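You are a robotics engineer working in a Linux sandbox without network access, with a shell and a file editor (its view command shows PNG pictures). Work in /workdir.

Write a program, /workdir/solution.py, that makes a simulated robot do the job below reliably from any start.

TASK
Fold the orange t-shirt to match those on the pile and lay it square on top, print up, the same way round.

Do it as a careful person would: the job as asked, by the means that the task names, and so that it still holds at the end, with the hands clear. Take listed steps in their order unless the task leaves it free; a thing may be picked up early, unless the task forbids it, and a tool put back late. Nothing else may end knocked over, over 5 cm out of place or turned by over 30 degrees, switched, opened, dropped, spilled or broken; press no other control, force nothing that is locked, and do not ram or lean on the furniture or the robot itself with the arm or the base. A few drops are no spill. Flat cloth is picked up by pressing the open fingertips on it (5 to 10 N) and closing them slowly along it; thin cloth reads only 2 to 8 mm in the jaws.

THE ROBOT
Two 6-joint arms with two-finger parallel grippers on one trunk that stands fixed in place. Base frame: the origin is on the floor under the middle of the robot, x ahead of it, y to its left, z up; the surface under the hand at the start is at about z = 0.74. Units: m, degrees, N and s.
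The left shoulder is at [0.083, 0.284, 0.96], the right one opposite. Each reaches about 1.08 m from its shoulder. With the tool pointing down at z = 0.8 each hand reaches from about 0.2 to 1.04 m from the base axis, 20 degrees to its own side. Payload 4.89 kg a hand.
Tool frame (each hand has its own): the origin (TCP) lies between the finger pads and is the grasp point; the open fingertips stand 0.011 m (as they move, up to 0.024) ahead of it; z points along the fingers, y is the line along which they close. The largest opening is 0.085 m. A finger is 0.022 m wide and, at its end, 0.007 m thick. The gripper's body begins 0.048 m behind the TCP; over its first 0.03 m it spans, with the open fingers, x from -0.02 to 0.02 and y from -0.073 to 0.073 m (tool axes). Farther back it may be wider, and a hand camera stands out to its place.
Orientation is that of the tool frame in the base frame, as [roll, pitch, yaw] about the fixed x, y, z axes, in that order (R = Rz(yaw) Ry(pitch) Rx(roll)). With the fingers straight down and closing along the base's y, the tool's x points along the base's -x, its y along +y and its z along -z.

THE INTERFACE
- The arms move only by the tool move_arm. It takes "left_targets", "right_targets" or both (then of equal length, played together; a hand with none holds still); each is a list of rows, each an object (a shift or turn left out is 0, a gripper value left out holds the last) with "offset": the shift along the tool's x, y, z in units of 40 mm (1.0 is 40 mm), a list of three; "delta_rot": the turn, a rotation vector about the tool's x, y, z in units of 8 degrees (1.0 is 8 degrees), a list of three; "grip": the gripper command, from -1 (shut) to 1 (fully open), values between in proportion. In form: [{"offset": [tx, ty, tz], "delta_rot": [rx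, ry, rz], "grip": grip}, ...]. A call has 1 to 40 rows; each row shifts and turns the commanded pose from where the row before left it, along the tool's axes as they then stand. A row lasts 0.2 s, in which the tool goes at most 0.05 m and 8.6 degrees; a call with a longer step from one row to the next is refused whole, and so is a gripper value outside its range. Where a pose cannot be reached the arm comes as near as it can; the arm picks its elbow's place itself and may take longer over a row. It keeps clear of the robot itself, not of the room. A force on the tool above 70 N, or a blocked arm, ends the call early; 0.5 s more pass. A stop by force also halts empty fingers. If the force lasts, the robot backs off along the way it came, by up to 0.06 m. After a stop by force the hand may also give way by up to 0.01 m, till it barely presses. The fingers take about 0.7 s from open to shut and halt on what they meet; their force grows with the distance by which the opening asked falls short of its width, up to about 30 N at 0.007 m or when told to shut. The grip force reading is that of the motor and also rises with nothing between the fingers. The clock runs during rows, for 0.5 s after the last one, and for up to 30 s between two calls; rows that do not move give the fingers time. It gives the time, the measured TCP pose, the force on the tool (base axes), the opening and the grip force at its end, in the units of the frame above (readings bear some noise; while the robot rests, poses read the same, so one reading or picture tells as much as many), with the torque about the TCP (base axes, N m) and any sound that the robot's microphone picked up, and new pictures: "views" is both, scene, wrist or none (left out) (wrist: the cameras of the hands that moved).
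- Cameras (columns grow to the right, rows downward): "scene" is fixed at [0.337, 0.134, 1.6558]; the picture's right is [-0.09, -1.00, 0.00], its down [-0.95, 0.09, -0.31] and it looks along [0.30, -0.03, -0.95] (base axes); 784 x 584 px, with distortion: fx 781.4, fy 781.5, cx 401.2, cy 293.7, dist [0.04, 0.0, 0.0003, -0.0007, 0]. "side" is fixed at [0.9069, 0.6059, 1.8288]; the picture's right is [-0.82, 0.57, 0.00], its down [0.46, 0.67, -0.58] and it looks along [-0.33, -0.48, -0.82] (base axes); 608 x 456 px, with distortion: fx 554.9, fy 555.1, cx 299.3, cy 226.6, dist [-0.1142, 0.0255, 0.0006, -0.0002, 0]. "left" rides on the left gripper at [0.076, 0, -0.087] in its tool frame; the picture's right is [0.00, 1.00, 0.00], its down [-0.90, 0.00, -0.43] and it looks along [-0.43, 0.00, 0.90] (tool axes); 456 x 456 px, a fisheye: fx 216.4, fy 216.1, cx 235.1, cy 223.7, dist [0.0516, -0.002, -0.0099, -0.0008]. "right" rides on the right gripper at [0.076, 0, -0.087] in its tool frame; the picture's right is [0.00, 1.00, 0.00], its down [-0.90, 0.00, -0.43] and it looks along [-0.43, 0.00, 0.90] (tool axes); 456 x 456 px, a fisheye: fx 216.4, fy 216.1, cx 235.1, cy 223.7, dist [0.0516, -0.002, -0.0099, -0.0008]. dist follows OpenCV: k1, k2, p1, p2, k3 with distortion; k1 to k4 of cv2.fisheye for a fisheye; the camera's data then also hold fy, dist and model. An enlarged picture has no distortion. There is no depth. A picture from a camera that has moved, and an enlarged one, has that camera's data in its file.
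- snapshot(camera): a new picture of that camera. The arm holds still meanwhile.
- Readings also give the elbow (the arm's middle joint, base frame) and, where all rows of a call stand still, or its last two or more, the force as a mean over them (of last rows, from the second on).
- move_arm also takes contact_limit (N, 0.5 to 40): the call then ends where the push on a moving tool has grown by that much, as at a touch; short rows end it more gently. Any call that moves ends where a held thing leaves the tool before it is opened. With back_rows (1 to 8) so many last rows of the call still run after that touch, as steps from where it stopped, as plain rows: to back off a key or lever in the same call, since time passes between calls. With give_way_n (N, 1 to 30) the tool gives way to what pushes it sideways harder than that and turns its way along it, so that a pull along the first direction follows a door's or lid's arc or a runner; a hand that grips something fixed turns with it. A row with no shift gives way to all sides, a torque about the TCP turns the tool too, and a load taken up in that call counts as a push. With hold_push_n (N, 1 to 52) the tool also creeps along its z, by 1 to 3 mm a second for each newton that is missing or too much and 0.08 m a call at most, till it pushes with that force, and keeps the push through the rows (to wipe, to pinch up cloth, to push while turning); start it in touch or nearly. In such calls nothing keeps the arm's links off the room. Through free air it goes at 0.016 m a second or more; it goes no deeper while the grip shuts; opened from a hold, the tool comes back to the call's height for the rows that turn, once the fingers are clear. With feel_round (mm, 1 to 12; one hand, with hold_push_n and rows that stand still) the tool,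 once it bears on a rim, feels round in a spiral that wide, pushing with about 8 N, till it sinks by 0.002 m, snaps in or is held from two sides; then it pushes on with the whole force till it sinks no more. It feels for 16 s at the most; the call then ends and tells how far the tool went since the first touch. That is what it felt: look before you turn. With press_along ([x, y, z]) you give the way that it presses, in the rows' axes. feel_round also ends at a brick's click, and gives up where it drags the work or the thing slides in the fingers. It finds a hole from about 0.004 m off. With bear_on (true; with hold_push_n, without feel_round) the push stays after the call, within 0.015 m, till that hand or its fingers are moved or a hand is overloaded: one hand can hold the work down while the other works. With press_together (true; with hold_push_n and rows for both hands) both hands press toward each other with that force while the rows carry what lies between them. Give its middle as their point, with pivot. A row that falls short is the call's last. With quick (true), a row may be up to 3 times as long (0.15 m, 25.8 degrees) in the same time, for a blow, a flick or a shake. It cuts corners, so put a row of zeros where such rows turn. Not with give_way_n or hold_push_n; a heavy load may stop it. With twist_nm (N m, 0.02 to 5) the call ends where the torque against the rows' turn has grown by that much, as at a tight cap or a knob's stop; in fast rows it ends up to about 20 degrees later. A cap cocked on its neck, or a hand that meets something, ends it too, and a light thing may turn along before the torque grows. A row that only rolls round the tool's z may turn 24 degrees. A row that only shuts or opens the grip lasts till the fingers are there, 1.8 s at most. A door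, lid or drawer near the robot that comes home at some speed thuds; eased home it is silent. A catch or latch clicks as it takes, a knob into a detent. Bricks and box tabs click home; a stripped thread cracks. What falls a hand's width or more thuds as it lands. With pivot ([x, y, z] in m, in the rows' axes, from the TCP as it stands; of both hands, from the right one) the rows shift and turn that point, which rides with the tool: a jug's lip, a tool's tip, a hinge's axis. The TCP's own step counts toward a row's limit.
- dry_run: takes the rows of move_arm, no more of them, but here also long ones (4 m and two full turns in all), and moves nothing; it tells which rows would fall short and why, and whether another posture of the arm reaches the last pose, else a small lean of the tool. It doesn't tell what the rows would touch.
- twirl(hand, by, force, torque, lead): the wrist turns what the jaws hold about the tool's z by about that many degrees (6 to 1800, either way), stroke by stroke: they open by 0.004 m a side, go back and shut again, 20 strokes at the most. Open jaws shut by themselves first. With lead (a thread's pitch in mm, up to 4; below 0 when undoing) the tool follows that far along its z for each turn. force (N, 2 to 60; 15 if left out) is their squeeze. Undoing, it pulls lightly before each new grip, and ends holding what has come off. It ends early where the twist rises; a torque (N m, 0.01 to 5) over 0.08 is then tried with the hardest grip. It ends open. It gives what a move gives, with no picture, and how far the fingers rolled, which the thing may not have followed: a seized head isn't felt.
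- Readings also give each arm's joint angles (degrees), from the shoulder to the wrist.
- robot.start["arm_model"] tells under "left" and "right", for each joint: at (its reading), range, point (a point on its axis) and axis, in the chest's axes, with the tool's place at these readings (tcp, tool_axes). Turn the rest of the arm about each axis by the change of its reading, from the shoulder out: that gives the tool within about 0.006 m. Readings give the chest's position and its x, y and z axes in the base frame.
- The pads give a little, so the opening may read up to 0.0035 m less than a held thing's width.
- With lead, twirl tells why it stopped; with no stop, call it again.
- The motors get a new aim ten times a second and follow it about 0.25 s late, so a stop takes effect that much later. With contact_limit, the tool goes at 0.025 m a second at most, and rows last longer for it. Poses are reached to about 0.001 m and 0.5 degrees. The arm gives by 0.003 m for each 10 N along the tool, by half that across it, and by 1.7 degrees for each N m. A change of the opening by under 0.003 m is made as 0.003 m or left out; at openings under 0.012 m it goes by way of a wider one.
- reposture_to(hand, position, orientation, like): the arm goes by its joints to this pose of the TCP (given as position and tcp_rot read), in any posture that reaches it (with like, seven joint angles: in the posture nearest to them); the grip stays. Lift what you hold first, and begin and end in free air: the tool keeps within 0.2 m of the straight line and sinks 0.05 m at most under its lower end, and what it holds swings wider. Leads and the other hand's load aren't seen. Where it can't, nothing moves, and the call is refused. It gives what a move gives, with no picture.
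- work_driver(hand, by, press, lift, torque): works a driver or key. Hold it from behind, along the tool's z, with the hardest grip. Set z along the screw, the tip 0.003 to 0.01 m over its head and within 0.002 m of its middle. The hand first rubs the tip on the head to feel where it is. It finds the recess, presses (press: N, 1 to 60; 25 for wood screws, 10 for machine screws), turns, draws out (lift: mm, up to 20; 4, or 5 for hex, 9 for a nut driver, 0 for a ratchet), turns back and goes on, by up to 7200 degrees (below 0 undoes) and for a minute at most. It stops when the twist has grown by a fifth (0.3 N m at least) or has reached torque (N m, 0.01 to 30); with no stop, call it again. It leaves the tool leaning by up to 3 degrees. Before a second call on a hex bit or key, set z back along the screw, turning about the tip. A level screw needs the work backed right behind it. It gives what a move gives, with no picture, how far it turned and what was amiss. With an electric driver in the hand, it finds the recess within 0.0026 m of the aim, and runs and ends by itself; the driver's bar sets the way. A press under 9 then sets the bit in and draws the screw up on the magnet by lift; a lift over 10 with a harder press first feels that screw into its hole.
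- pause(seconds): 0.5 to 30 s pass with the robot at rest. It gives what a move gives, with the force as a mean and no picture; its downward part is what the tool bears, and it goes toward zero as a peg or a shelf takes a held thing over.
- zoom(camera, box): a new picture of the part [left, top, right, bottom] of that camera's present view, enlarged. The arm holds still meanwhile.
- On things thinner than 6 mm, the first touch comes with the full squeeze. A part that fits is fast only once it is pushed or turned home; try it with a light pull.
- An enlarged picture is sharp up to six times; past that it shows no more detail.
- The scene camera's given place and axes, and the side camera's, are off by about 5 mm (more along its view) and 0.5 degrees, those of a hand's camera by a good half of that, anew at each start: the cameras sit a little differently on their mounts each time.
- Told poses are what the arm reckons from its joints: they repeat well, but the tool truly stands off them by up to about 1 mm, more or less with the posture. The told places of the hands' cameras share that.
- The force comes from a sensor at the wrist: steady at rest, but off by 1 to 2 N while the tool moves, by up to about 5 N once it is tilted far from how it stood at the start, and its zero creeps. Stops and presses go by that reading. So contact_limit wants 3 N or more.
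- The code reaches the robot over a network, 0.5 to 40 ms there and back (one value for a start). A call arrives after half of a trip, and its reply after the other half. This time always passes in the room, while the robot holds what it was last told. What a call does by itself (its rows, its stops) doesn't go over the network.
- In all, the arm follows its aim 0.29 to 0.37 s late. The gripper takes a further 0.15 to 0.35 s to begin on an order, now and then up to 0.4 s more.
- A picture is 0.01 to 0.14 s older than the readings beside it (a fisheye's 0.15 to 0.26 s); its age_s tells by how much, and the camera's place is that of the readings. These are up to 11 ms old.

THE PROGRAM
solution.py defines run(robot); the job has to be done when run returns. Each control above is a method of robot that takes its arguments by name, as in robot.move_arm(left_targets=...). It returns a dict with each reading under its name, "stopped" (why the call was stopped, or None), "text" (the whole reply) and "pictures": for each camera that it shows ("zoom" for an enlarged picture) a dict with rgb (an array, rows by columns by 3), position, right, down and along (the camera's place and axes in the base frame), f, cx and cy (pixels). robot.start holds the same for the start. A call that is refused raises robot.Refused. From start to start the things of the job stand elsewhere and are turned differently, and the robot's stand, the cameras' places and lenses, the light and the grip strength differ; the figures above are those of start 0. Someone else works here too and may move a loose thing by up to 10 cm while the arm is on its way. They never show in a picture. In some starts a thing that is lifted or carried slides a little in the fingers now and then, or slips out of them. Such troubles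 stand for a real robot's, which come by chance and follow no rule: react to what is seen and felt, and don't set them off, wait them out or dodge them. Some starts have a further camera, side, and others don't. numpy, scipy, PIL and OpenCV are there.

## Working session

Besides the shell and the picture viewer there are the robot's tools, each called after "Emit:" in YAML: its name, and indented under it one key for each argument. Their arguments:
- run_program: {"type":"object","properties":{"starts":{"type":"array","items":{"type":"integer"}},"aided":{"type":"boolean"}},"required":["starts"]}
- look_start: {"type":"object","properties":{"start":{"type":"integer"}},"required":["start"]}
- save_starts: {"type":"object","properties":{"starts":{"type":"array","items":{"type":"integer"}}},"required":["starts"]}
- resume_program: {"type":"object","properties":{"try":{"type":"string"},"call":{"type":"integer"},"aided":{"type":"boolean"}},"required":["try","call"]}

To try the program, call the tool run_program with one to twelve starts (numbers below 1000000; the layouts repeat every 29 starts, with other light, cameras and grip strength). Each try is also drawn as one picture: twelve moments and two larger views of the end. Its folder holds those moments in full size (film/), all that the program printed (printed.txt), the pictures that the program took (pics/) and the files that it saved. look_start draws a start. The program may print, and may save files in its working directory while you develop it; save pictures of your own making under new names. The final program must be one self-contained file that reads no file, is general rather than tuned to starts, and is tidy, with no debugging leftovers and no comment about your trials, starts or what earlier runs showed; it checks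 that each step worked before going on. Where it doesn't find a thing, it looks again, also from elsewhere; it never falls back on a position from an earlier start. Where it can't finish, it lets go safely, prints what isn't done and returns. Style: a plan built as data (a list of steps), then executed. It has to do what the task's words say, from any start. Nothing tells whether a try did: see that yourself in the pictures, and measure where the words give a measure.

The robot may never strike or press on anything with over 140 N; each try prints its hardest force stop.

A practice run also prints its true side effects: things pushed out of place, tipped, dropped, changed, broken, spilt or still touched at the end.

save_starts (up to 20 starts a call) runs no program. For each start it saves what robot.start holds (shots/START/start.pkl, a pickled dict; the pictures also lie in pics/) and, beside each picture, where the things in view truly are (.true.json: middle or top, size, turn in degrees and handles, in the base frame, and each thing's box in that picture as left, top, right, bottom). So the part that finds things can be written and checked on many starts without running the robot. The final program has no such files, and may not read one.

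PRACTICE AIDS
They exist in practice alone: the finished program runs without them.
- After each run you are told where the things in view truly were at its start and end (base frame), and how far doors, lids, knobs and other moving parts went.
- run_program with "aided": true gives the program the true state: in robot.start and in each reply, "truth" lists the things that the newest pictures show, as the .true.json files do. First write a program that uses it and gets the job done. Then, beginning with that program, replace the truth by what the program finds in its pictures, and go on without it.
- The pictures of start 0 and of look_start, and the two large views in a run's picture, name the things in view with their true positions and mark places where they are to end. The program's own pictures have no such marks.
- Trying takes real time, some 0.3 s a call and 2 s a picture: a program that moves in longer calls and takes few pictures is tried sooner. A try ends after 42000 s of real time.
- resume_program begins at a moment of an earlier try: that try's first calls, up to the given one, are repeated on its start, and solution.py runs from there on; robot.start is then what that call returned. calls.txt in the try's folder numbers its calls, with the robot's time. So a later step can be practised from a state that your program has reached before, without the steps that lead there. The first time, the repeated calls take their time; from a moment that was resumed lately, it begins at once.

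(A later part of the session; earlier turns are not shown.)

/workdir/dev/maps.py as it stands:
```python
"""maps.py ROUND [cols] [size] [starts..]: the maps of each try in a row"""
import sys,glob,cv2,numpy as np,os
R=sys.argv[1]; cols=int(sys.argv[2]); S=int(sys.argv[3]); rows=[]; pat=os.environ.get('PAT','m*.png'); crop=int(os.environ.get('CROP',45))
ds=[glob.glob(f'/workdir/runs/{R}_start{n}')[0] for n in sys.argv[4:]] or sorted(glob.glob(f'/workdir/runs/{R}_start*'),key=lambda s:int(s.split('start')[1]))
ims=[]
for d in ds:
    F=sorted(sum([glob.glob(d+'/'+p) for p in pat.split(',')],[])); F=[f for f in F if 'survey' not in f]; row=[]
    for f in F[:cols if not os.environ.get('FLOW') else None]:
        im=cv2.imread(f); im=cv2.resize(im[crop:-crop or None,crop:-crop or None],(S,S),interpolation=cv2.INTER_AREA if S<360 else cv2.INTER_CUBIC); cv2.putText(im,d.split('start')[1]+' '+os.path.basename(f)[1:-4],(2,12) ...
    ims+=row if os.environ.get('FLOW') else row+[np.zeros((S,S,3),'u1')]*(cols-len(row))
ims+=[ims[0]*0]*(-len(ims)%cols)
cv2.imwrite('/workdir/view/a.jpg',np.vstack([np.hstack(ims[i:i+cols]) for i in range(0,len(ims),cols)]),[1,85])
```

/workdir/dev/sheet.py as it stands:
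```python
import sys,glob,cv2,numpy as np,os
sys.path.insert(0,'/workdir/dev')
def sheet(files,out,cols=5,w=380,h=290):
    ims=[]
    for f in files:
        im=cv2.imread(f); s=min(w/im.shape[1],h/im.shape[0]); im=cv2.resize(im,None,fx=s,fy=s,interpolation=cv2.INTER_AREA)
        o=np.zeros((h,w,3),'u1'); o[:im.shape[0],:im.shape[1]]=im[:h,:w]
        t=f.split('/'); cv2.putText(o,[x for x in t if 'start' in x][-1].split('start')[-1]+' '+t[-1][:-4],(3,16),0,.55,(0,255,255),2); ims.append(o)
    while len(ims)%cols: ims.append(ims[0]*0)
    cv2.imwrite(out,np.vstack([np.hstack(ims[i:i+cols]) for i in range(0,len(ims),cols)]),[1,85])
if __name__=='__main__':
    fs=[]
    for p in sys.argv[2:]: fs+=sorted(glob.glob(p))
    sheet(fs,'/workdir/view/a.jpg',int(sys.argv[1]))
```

View /workdir/view/a.jpg

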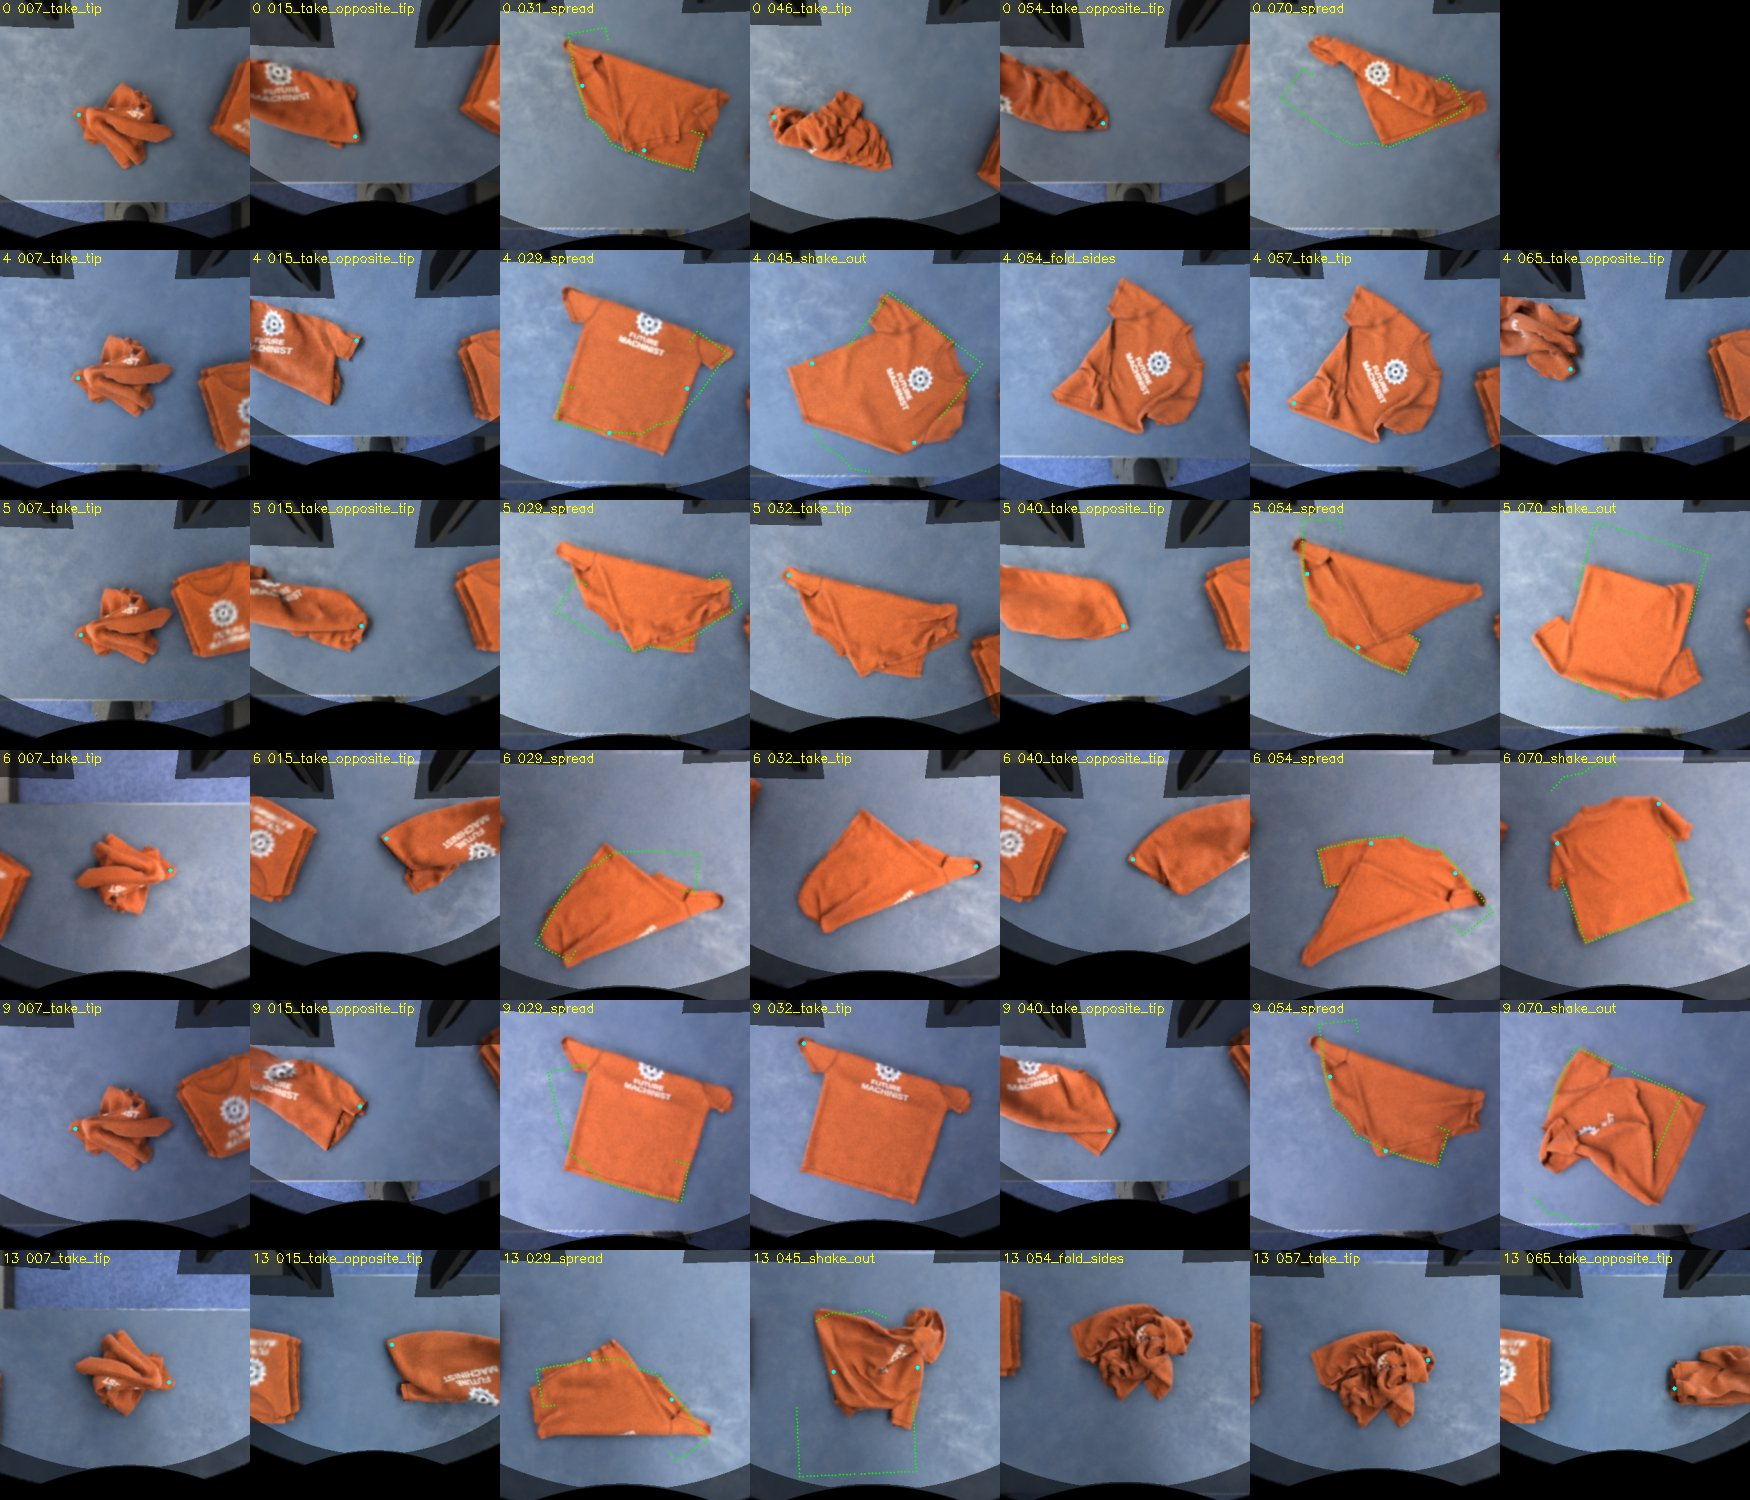

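```bash
cd /workdir; python3 dev/maps.py 009 7 250 14 16 19 24 26 28; grep -h "tee" runs/009_start{0,4,5,6,9,13,14,16,19,24,26,28}/log.txt | head -0; for n in 0 4 5 6 9 13 14 16 19 24 26 28; do echo "-- $n"; grep -A1 "^#15 snap" runs/009_start$n/log.txt | tail -1; grep -m2 bites runs/009_start$n/log.txt | tail -1; done
```

```text
-- 0
     tee [[0.623, 0.259, 0.75], [0.527, 0.18, 0.742], [0.615, 0.142, 0.741], [0.736, 0.504, 0.921]] [0.704, 0.354, 0.742] 0.933
     bites {'right': ([0.534, 0.13], 55)}
-- 4
     tee [[0.603, 0.237, 0.743], [0.558, 0.175, 0.742], [0.628, 0.093, 0.741], [0.695, 0.475, 0.93]] [0.648, 0.343, 0.742] 0.939
     bites {'right': ([0.627, 0.097], 104)}
-- 5
     tee [[0.623, 0.327, 0.741], [0.504, 0.145, 0.742], [0.58, 0.157, 0.741], [0.677, 0.507, 0.926]] [0.669, 0.354, 0.749] 0.936
     bites {'right': ([0.552, 0.102], 81)}
-- 6
     tee [[0.658, -0.234, 0.751], [0.674, -0.196, 0.742], [0.612, -0.177, 0.741], [0.772, -0.498, 0.924]] [0.696, -0.364, 0.749] 0.935
     bites {'left': ([0.723, -0.097], -98)}
-- 9
     tee [[0.604, 0.301, 0.751], [0.56, 0.208, 0.741], [0.568, 0.184, 0.741], [0.688, 0.573, 0.925]] [0.659, 0.42, 0.742] 0.933
     bites {'right': ([0.571, 0.186], 81)}
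-- 13
     tee [[0.658, -0.12, 0.742], [0.682, -0.025, 0.742], [0.599, 0.008, 0.741], [0.649, -0.361, 0.925]] [0.628, -0.214, 0.746] 0.935
     bites {'left': ([0.746, 0.05], -114)}
-- 14
     tee [[0.689, 0.138, 0.747], [0.638, 0.004, 0.742], [0.708, -0.001, 0.741], [0.701, 0.381, 0.927]] [0.765, 0.22, 0.753] 0.936
     bites {'right': ([0.6, -0.027], 59)}
-- 16
     tee [[0.627, 0.378, 0.742], [0.549, 0.247, 0.742], [0.567, 0.222, 0.741], [0.698, 0.583, 0.928]] [0.678, 0.447, 0.742] 0.936
     bites {'right': ([0.463, 0.246], 25)}
-- 19
     tee [[0.704, -0.275, 0.742], [0.696, -0.097, 0.741], [0.637, -0.098, 0.741], [0.778, -0.46, 0.923]] [0.735, -0.323, 0.743] 0.932
     bites {'left': ([0.729, -0.039], -101)}
-- 24
     tee [[0.602, 0.209, 0.743], [0.544, 0.076, 0.742], [0.609, 0.007, 0.741], [0.622, 0.426, 0.926]] [0.626, 0.258, 0.745] 0.935
     bites {'right': ([0.611, 0.006], 101)}
-- 26
     tee [[0.568, 0.321, 0.742], [0.503, 0.214, 0.742], [0.57, 0.177, 0.741], [0.698, 0.532, 0.926]] [0.656, 0.369, 0.744] 0.936
     bites {'right': ([0.543, 0.141], 75)}
-- 28
     tee [[0.626, 0.233, 0.742], [0.522, 0.111, 0.742], [0.658, 0.113, 0.741], [0.637, 0.475, 0.924]] [0.64, 0.332, 0.742] 0.935
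     bites {'right': ([0.529, 0.066], 66)}
```

View /workdir/view/a.jpg

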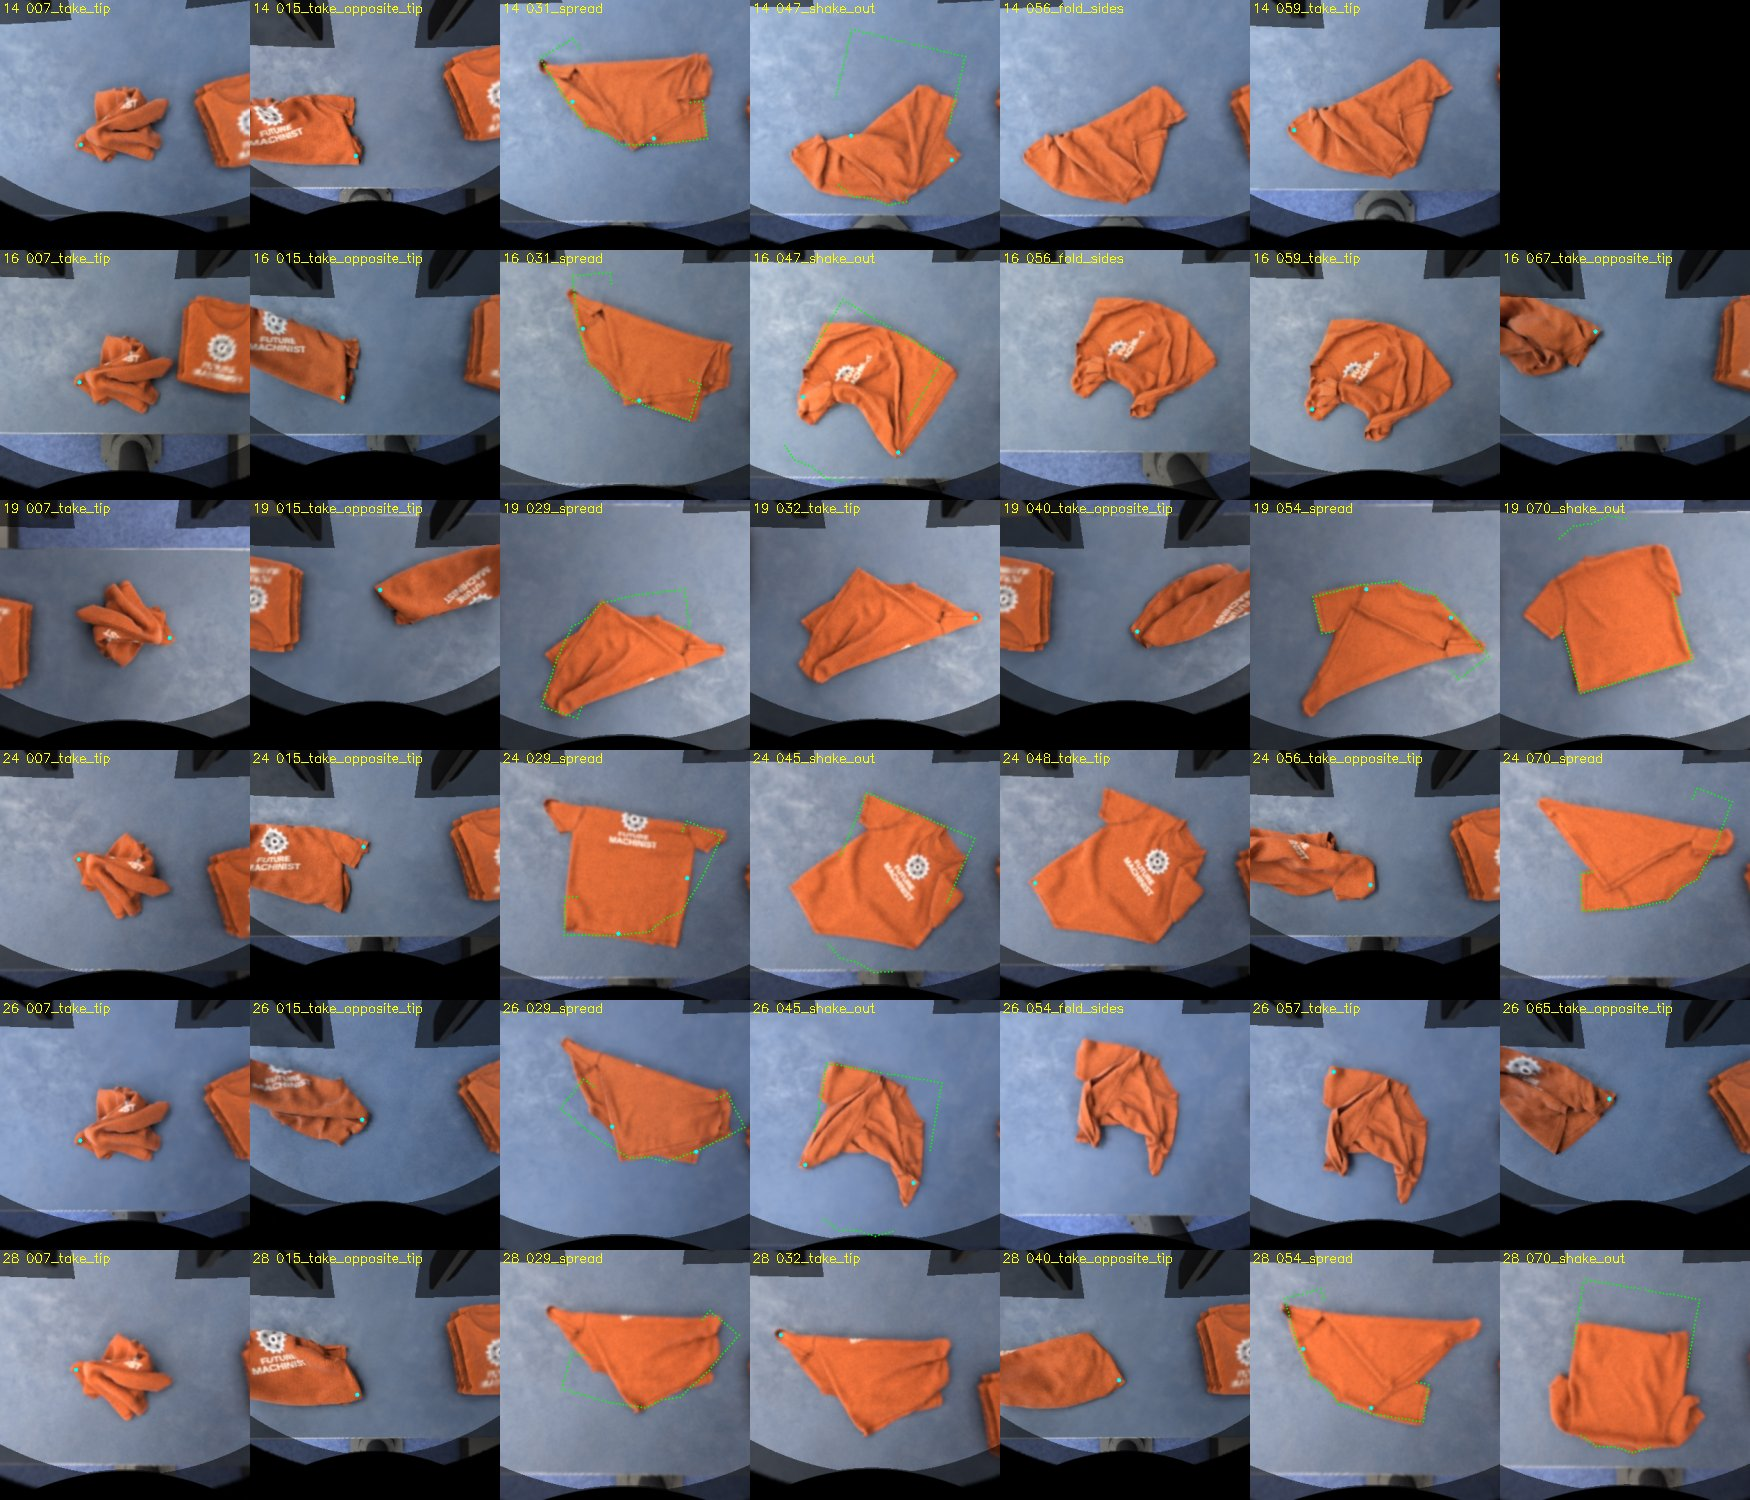

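```bash
cd /workdir; grep -v "snapshot\|tee" runs/009_start19/log.txt | cut -c1-190 | sed -n 2,75p; grep "tee" runs/009_start19/log.txt | tail -3;  ls runs/009_start19/pics | grep png | tail -22 | tr '\n' ' '; python3 dev/sheet.py 4 runs/009_start{19,5,28,6}/pics/06[1357]_side.png
```

```text
== survey
#1 [5] t=2.3 n=8 L [0.549, 0.35, 1.3] F[0.0, -0.0, 0.0] w85.1/0 R [0.55, -0.351, 1.301] F[0.0, 0.0, -0.0] w85.1/0 
#4 [14] t=4.8 n=5 L [0.765, 0.274, 1.073] F[0.0, 0.0, 0.0] w85.1/0 R [0.45, -0.519, 1.15] F[-0.0, 0.0, 0.0] w85.1/0 
     area 0.0370 print 0.0004 [0.725, -0.079]
     work [0.83, -0.11] 200 table [[0.191, -0.754], [0.941, 0.638]] pile [0.683, 0.285] 354 [0.214, 0.237, 0.798]
== take_tip
#6 [24] t=7.9 n=7 L [0.45, 0.52, 1.15] F[-0.0, -0.0, -0.0] w85.1/0 R [0.802, -0.08, 1.103] F[0.0, -1.0, 0.0] w85.1/0 
     area 0.0362 print 0.0005 [0.727, -0.082]
     bites {'right': ([0.687, -0.208], 69)}
#8 [31] t=10.1 n=3 R [0.687, -0.208, 0.874] F[-0.0, 0.0, 0.0] w34.7/0 
#9 [159] t=13.2 n=5 R [0.689, -0.208, 0.766] F[-0.0, -1.0, 6.0] w13.1/0 
#10 [206] t=14.3 n=2 R [0.688, -0.208, 0.766] F[1.0, 1.0, 5.0] w3.2/4 
== take_opposite_tip
#11 [312] t=16.7 n=9 R [0.659, -0.133, 1.127] F[0.0, -0.0, -0.0] w2.3/40 
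#12 [392] t=19.2 n=9 R [0.61, -0.002, 1.412] F[0.0, 1.0, -0.0] w2.3/41 
#13 [518] t=23.0 n=16 R [0.786, -0.456, 0.944] F[0.0, -0.0, 0.0] w2.3/41 
#14 [599] t=25.4 n=8 L [0.704, -0.024, 1.014] F[-0.0, -0.0, -0.0] w85.1/0 
     area 0.0612 print 0.0035 [0.754, -0.257]
     bites {'left': ([0.729, -0.039], -101)}
#16 [668] t=27.2 n=2 L [0.73, -0.038, 0.873] F[-0.0, 0.0, 0.0] w35.2/0 
#17 [863] t=30.0 n=5 L [0.73, -0.041, 0.768] F[-0.0, -2.0, 10.0] w9.9/2 
#18 [1056] t=31.9 n=2 L [0.73, -0.04, 0.768] F[-1.0, -1.0, 8.0] w3.9/40 
== spread
#20 [1201] t=34.6 n=10 L [0.725, 0.092, 1.154] F[-0.0, -0.0, -0.0] w3.9/41 R [0.876, -0.332, 1.154] F[-0.0, 1.0, -1.0] w2.3/41 
#22 [1355] t=37.0 n=2 L [0.713, 0.12, 1.154] F[1.0, -3.0, -1.0] w3.9/41 R [0.886, -0.362, 1.154] F[-1.0, 2.0, -0.0] w2.3/41 stopped in row 2 (left hand): the force on the tool changed by as 
#24 [1536] t=40.5 n=14 L [0.362, -0.019, 0.779] F[1.0, -1.0, 1.0] w3.9/40 R [0.53, -0.482, 0.777] F[0.0, 1.0, -0.0] w2.3/41 
#26 [1616] t=42.4 n=3 L [0.362, -0.02, 0.869] F[0.0, -0.0, -0.0] w34.7/0 R [0.531, -0.482, 0.867] F[-0.0, -0.0, -1.0] w35.2/0 
#28 [1627] t=45.5 n=8 L [0.448, 0.52, 1.152] F[0.0, 0.0, 0.0] w85.1/0 R [0.669, -0.193, 1.173] F[0.0, 1.0, 0.0] w85.1/0 
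     area 0.0880 print 0.0000 [0.502, -0.178]
     fit [0.641, -0.025] 238 -> [0.622, -0.085] 219.2 misfit 0.0096
     fit [0.74, -0.297] 162 -> [0.655, -0.22] 173.9 misfit 0.0112
== shake_out
SETBACK shake_out a shoulder isn't to be seen None
#30 [1634] t=47.8 n=6 L [0.451, 0.519, 1.149] F[0.0, -1.0, 0.0] w85.1/0 R [0.45, -0.52, 1.149] F[0.0, 1.0, -0.0] w85.1/0 
== take_tip
#31 [1640] t=50.2 n=5 L [0.45, 0.521, 1.15] F[-0.0, -0.0, 0.0] w85.1/0 R [0.578, -0.18, 1.102] F[-0.0, 0.0, -0.0] w85.1/0 
     area 0.0875 print 0.0000 [0.502, -0.178]
     bites {'right': ([0.52, -0.469], 91)}
#33 [1648] t=52.7 n=4 R [0.521, -0.47, 0.874] F[0.0, -0.0, -0.0] w35.2/0 
#34 [1723] t=55.2 n=6 R [0.523, -0.468, 0.768] F[-0.0, 2.0, 11.0] w11.3/2 
#35 [1793] t=56.9 n=2 R [0.522, -0.469, 0.768] F[-0.0, 2.0, 9.0] w3.7/13 
== take_opposite_tip
#36 [1940] t=60.5 n=11 R [0.558, -0.267, 1.155] F[-0.0, 0.0, -0.0] w3.2/13 
#37 [2030] t=63.2 n=10 R [0.607, 0.001, 1.41] F[-0.0, 0.0, -1.0] w3.2/13 
#38 [2170] t=67.0 n=16 R [0.789, -0.459, 0.948] F[-0.0, 1.0, 0.0] w3.2/13 
#39 [2264] t=69.3 n=8 L [0.704, -0.023, 1.01] F[-0.0, -0.0, -0.0] w85.1/0 
     area 0.0609 print 0.0012 [0.692, -0.255]
     bites {'left': ([0.609, -0.059], -81)}
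#41 [2338] t=71.1 n=2 L [0.609, -0.059, 0.874] F[0.0, 0.0, 0.0] w35.2/0 
#42 [2455] t=73.6 n=5 L [0.61, -0.06, 0.768] F[0.0, -3.0, 11.0] w10.8/2 
#43 [2538] t=75.3 n=2 L [0.61, -0.06, 0.768] F[0.0, -2.0, 7.0] w3.7/8 
== spread
#45 [2665] t=78.2 n=11 L [0.725, 0.091, 1.155] F[-1.0, -2.0, 0.0] w3.2/8 R [0.875, -0.33, 1.154] F[-1.0, 0.0, 0.0] w3.2/13 
#47 [2777] t=81.1 n=2 L [0.709, 0.135, 1.155] F[0.0, -1.0, -0.0] w2.8/6 R [0.891, -0.375, 1.153] F[0.0, 0.0, 0.0] w3.2/13 stopped in row 2 (right hand): the force on the tool changed by as m
#49 [2896] t=84.6 n=14 L [0.355, -0.006, 0.779] F[-0.0, -1.0, 0.0] w2.8/6 R [0.534, -0.495, 0.779] F[0.0, 1.0, -0.0] w3.2/13 
#51 [2944] t=86.3 n=3 L [0.356, -0.006, 0.868] F[0.0, -0.0, -1.0] w34.7/0 R [0.534, -0.496, 0.869] F[-0.0, -1.0, 0.0] w35.2/0 
#53 [2951] t=88.7 n=8 L [0.451, 0.52, 1.151] F[-1.0, -0.0, -1.0] w85.1/0 R [0.67, -0.195, 1.173] F[1.0, 0.0, 0.0] w85.1/0 
     area 0.1063 print 0.0000 [0.558, -0.216]
     fit [0.641, -0.025] 238 -> [0.596, -0.13] 215.4 misfit 0.0102
     fit [0.74, -0.297] 162 -> [0.705, -0.309] 161.3 misfit 0.0054
== shake_out
     bites {'left': ([0.697, -0.171], 161), 'right': ([0.615, -0.416], 161)}
#55 [2959] t=92.3 n=9 L [0.696, -0.172, 0.872] F[-0.0, -0.0, -0.0] w35.2/0 R [0.616, -0.415, 0.872] F[0.0, 0.0, 0.0] w35.7/0 
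#57 [3064] t=95.4 n=5 L [0.697, -0.17, 0.767] F[-1.0, 0.0, 6.0] w11.3/2 R [0.616, -0.415, 0.766] F[-1.0, 0.0, 8.0] w11.3/2 
#59 [3142] t=97.1 n=2 L [0.698, -0.17, 0.767] F[-0.0, -1.0, 4.0] w3.7/12 R [0.616, -0.415, 0.766] F[0.0, 1.0, 5.0] w3.7/11 
#61 [3302] t=101.1 n=12 L [0.564, -0.083, 1.284] F[-0.0, -1.0, -0.0] w3.7/11 R [0.644, -0.301, 1.284] F[0.0, 1.0, 0.0] w3.2/12 
#63 [3367] t=103.1 n=2 L [0.556, -0.061, 1.284] F[0.0, -2.0, -0.0] w3.7/11 R [0.652, -0.322, 1.284] F[-0.0, 2.0, -1.0] w3.2/11 stopped in row 2 (left hand): the force on the tool changed by 
#65 [3492] t=106.9 n=11 L [0.734, -0.006, 0.78] F[-0.0, -0.0, -0.0] w3.7/11 R [0.821, -0.254, 0.779] F[0.0, 1.0, 0.0] w3.2/12 
#67 [3549] t=109.6 n=3 L [0.735, -0.006, 0.869] F[-0.0, -0.0, 1.0] w35.7/0 R [0.821, -0.253, 0.869] F[1.0, 0.0, 1.0] w35.2/0 
#69 [3556] t=112.1 n=8 L [0.447, 0.518, 1.151] F[-0.0, -0.0, -0.0] w85.1/0 R [0.69, -0.187, 1.172] F[0.0, 0.0, -0.0] w85.1/0 
     area 0.1334 print 0.0000 [0.639, -0.163]
     fit [0.83, -0.11] 200 -> [0.912, -0.091] 196.5 misfit 0.0050
== fold_sides
cut
     tee [[0.74, -0.278, 0.741], [0.613, -0.047, 0.742], [0.683, -0.107, 0.741], [0.791, -0.458, 0.926]] [0.765, -0.346, 0.742] 0.938
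     tee [[0.646, -0.13, 0.749], [0.346, 0.002, 0.745], [0.688, -0.03, 0.741], [0.537, -0.502, 0.749]] [0.694, -0.315, 0.742] 0.764
     tee [[0.592, -0.361, 0.742], [0.505, -0.045, 0.742], [0.654, 0.099, 0.744], [0.764, -0.282, 0.743]] [0.819, -0.131, 0.743] 0.766
050_scene.png 051_side.png 052_scene.png 053_side.png 054_scene.png 055_side.png 056_right.png 058_scene.png 059_side.png 060_scene.png 061_side.png 062_scene.png 063_side.png 064_scene.png 065_side.png 066_scene.png 067_side.png 068_scene.png 069_side.png 070_scene.png 071_side.png 072_right.png 
```

View /workdir/view/a.jpg

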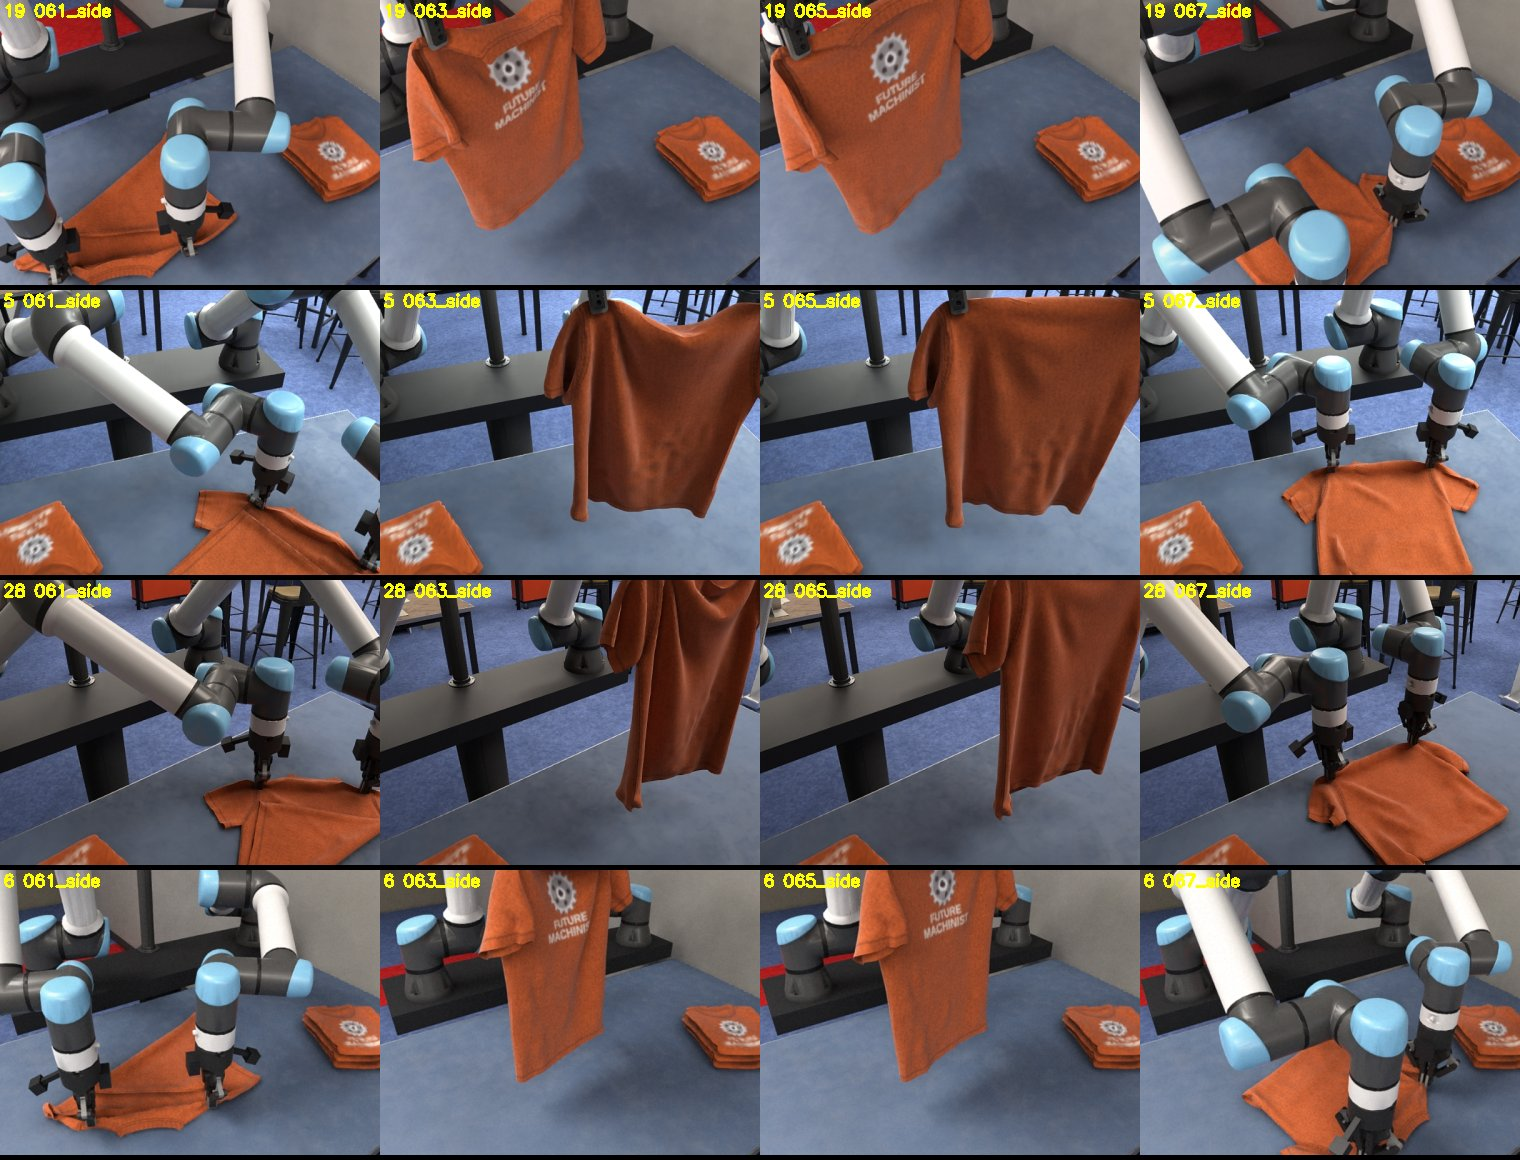

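```bash
cd /workdir; PAT='m070*.png' CROP=70 FLOW=1 python3 dev/maps.py 009 4 420 5 6 19 28; cp view/a.jpg /tmp/a1.jpg; python3 dev/sheet.py 4 runs/009_start{5,6,19,28}/pics/069_side.png runs/009_start{5,6,19,28}/pics/071_side.png; python3 -c "
import cv2,numpy as np
a=cv2.imread('/tmp/a1.jpg'); b=cv2.imread('view/a.jpg'); b=cv2.resize(b,(a.shape[1],b.shape[0]*a.shape[1]//b.shape[1])); cv2.imwrite('view/a.jpg',np.vstack([a,b]))"; for n in 5 6 28; do grep tee runs/009_start$n/log.txt | tail -n 2; grep bites runs/009_start$n/log.txt | tail -n 2; grep "^#6[135] " runs/009_start$n/log.txt | cut -c1-150; done
```

```text
     tee [[0.624, 0.17, 0.756], [0.768, -0.121, 0.749], [0.536, 0.106, 0.752], [0.906, 0.411, 0.766]] [0.691, 0.339, 0.742] 0.776
     tee [[0.738, 0.308, 0.742], [0.706, 0.009, 0.742], [0.491, -0.029, 0.751], [0.614, 0.454, 0.753]] [0.456, 0.24, 0.742] 0.776
     bites {'right': ([0.553, 0.068], 62)}
     bites {'left': ([0.828, 0.379], -56), 'right': ([0.615, 0.233], -56)}
#61 [3104] t=101.2 n=12 L [0.702, 0.3, 1.283] F[0.0, -0.0, -1.0] w3.6/4 R [0.64, 0.074, 1.284] F[0.0, 1.0, -0.0] w3.6/8 
#63 [3166] t=103.2 n=2 L [0.708, 0.323, 1.283] F[-0.0, -2.0, -0.0] w3.6/4 R [0.634, 0.051, 1.284] F[1.0, 3.0, -0.0] w3.6/8 stopped in row 2 (left hand
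#65 [3298] t=107.1 n=11 L [0.528, 0.363, 0.78] F[0.0, -1.0, -0.0] w3.6/4 R [0.462, 0.107, 0.779] F[0.0, 1.0, 0.0] w3.6/8 
     tee [[0.619, -0.37, 0.742], [0.486, -0.106, 0.742], [0.621, -0.075, 0.762], [0.784, -0.369, 0.741]] [0.815, -0.163, 0.742] 0.776
     tee [[0.627, -0.372, 0.742], [0.495, -0.106, 0.742], [0.636, -0.084, 0.765], [0.757, -0.271, 0.75]] [0.832, -0.164, 0.742] 0.778
     bites {'left': ([0.675, -0.225], 161), 'right': ([0.59, -0.468], 161)}
     bites {'left': ([0.695, -0.035], 111), 'right': ([0.809, -0.327], 111)}
#61 [3390] t=96.5 n=12 L [0.551, -0.122, 1.284] F[1.0, 0.0, 0.0] w3.7/9 R [0.634, -0.34, 1.284] F[-0.0, -0.0, 0.0] w3.7/43 
#63 [3517] t=98.3 n=2 L [0.544, -0.102, 1.284] F[1.0, -1.0, -1.0] w3.7/8 R [0.642, -0.359, 1.284] F[-1.0, 2.0, 0.0] w3.7/44 stopped in row 2 (left han
#65 [3753] t=102.1 n=11 L [0.724, -0.052, 0.778] F[-0.0, 0.0, -0.0] w3.7/9 R [0.812, -0.29, 0.779] F[-1.0, -0.0, 0.0] w3.7/43 
     tee [[0.639, 0.121, 0.747], [0.819, -0.128, 0.751], [0.546, 0.043, 0.746], [0.874, 0.418, 0.774]] [0.655, 0.304, 0.742] 0.778
     tee [[0.727, 0.25, 0.741], [0.713, 0.006, 0.746], [0.543, -0.048, 0.741], [0.604, 0.337, 0.741]] [0.46, 0.192, 0.742] 0.772
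     bites {'right': ([0.57, 0.032], 79)}
     bites {'left': ([0.762, 0.363], -42), 'right': ([0.593, 0.168], -42)}
#61 [3437] t=101.1 n=12 L [0.691, 0.273, 1.284] F[-0.0, -0.0, 0.0] w1.9/39 R [0.665, 0.043, 1.285] F[0.0, 0.0, -0.0] w3.8/6 
#63 [3494] t=103.3 n=2 L [0.693, 0.301, 1.285] F[-0.0, -2.0, -0.0] w1.9/38 R [0.662, 0.014, 1.285] F[1.0, 2.0, -0.0] w3.5/6 stopped in row 2 (left han
#65 [3583] t=106.4 n=11 L [0.506, 0.31, 0.779] F[0.0, -0.0, 1.0] w1.9/39 R [0.484, 0.042, 0.779] F[0.0, 1.0, 0.0] w3.5/6 
```

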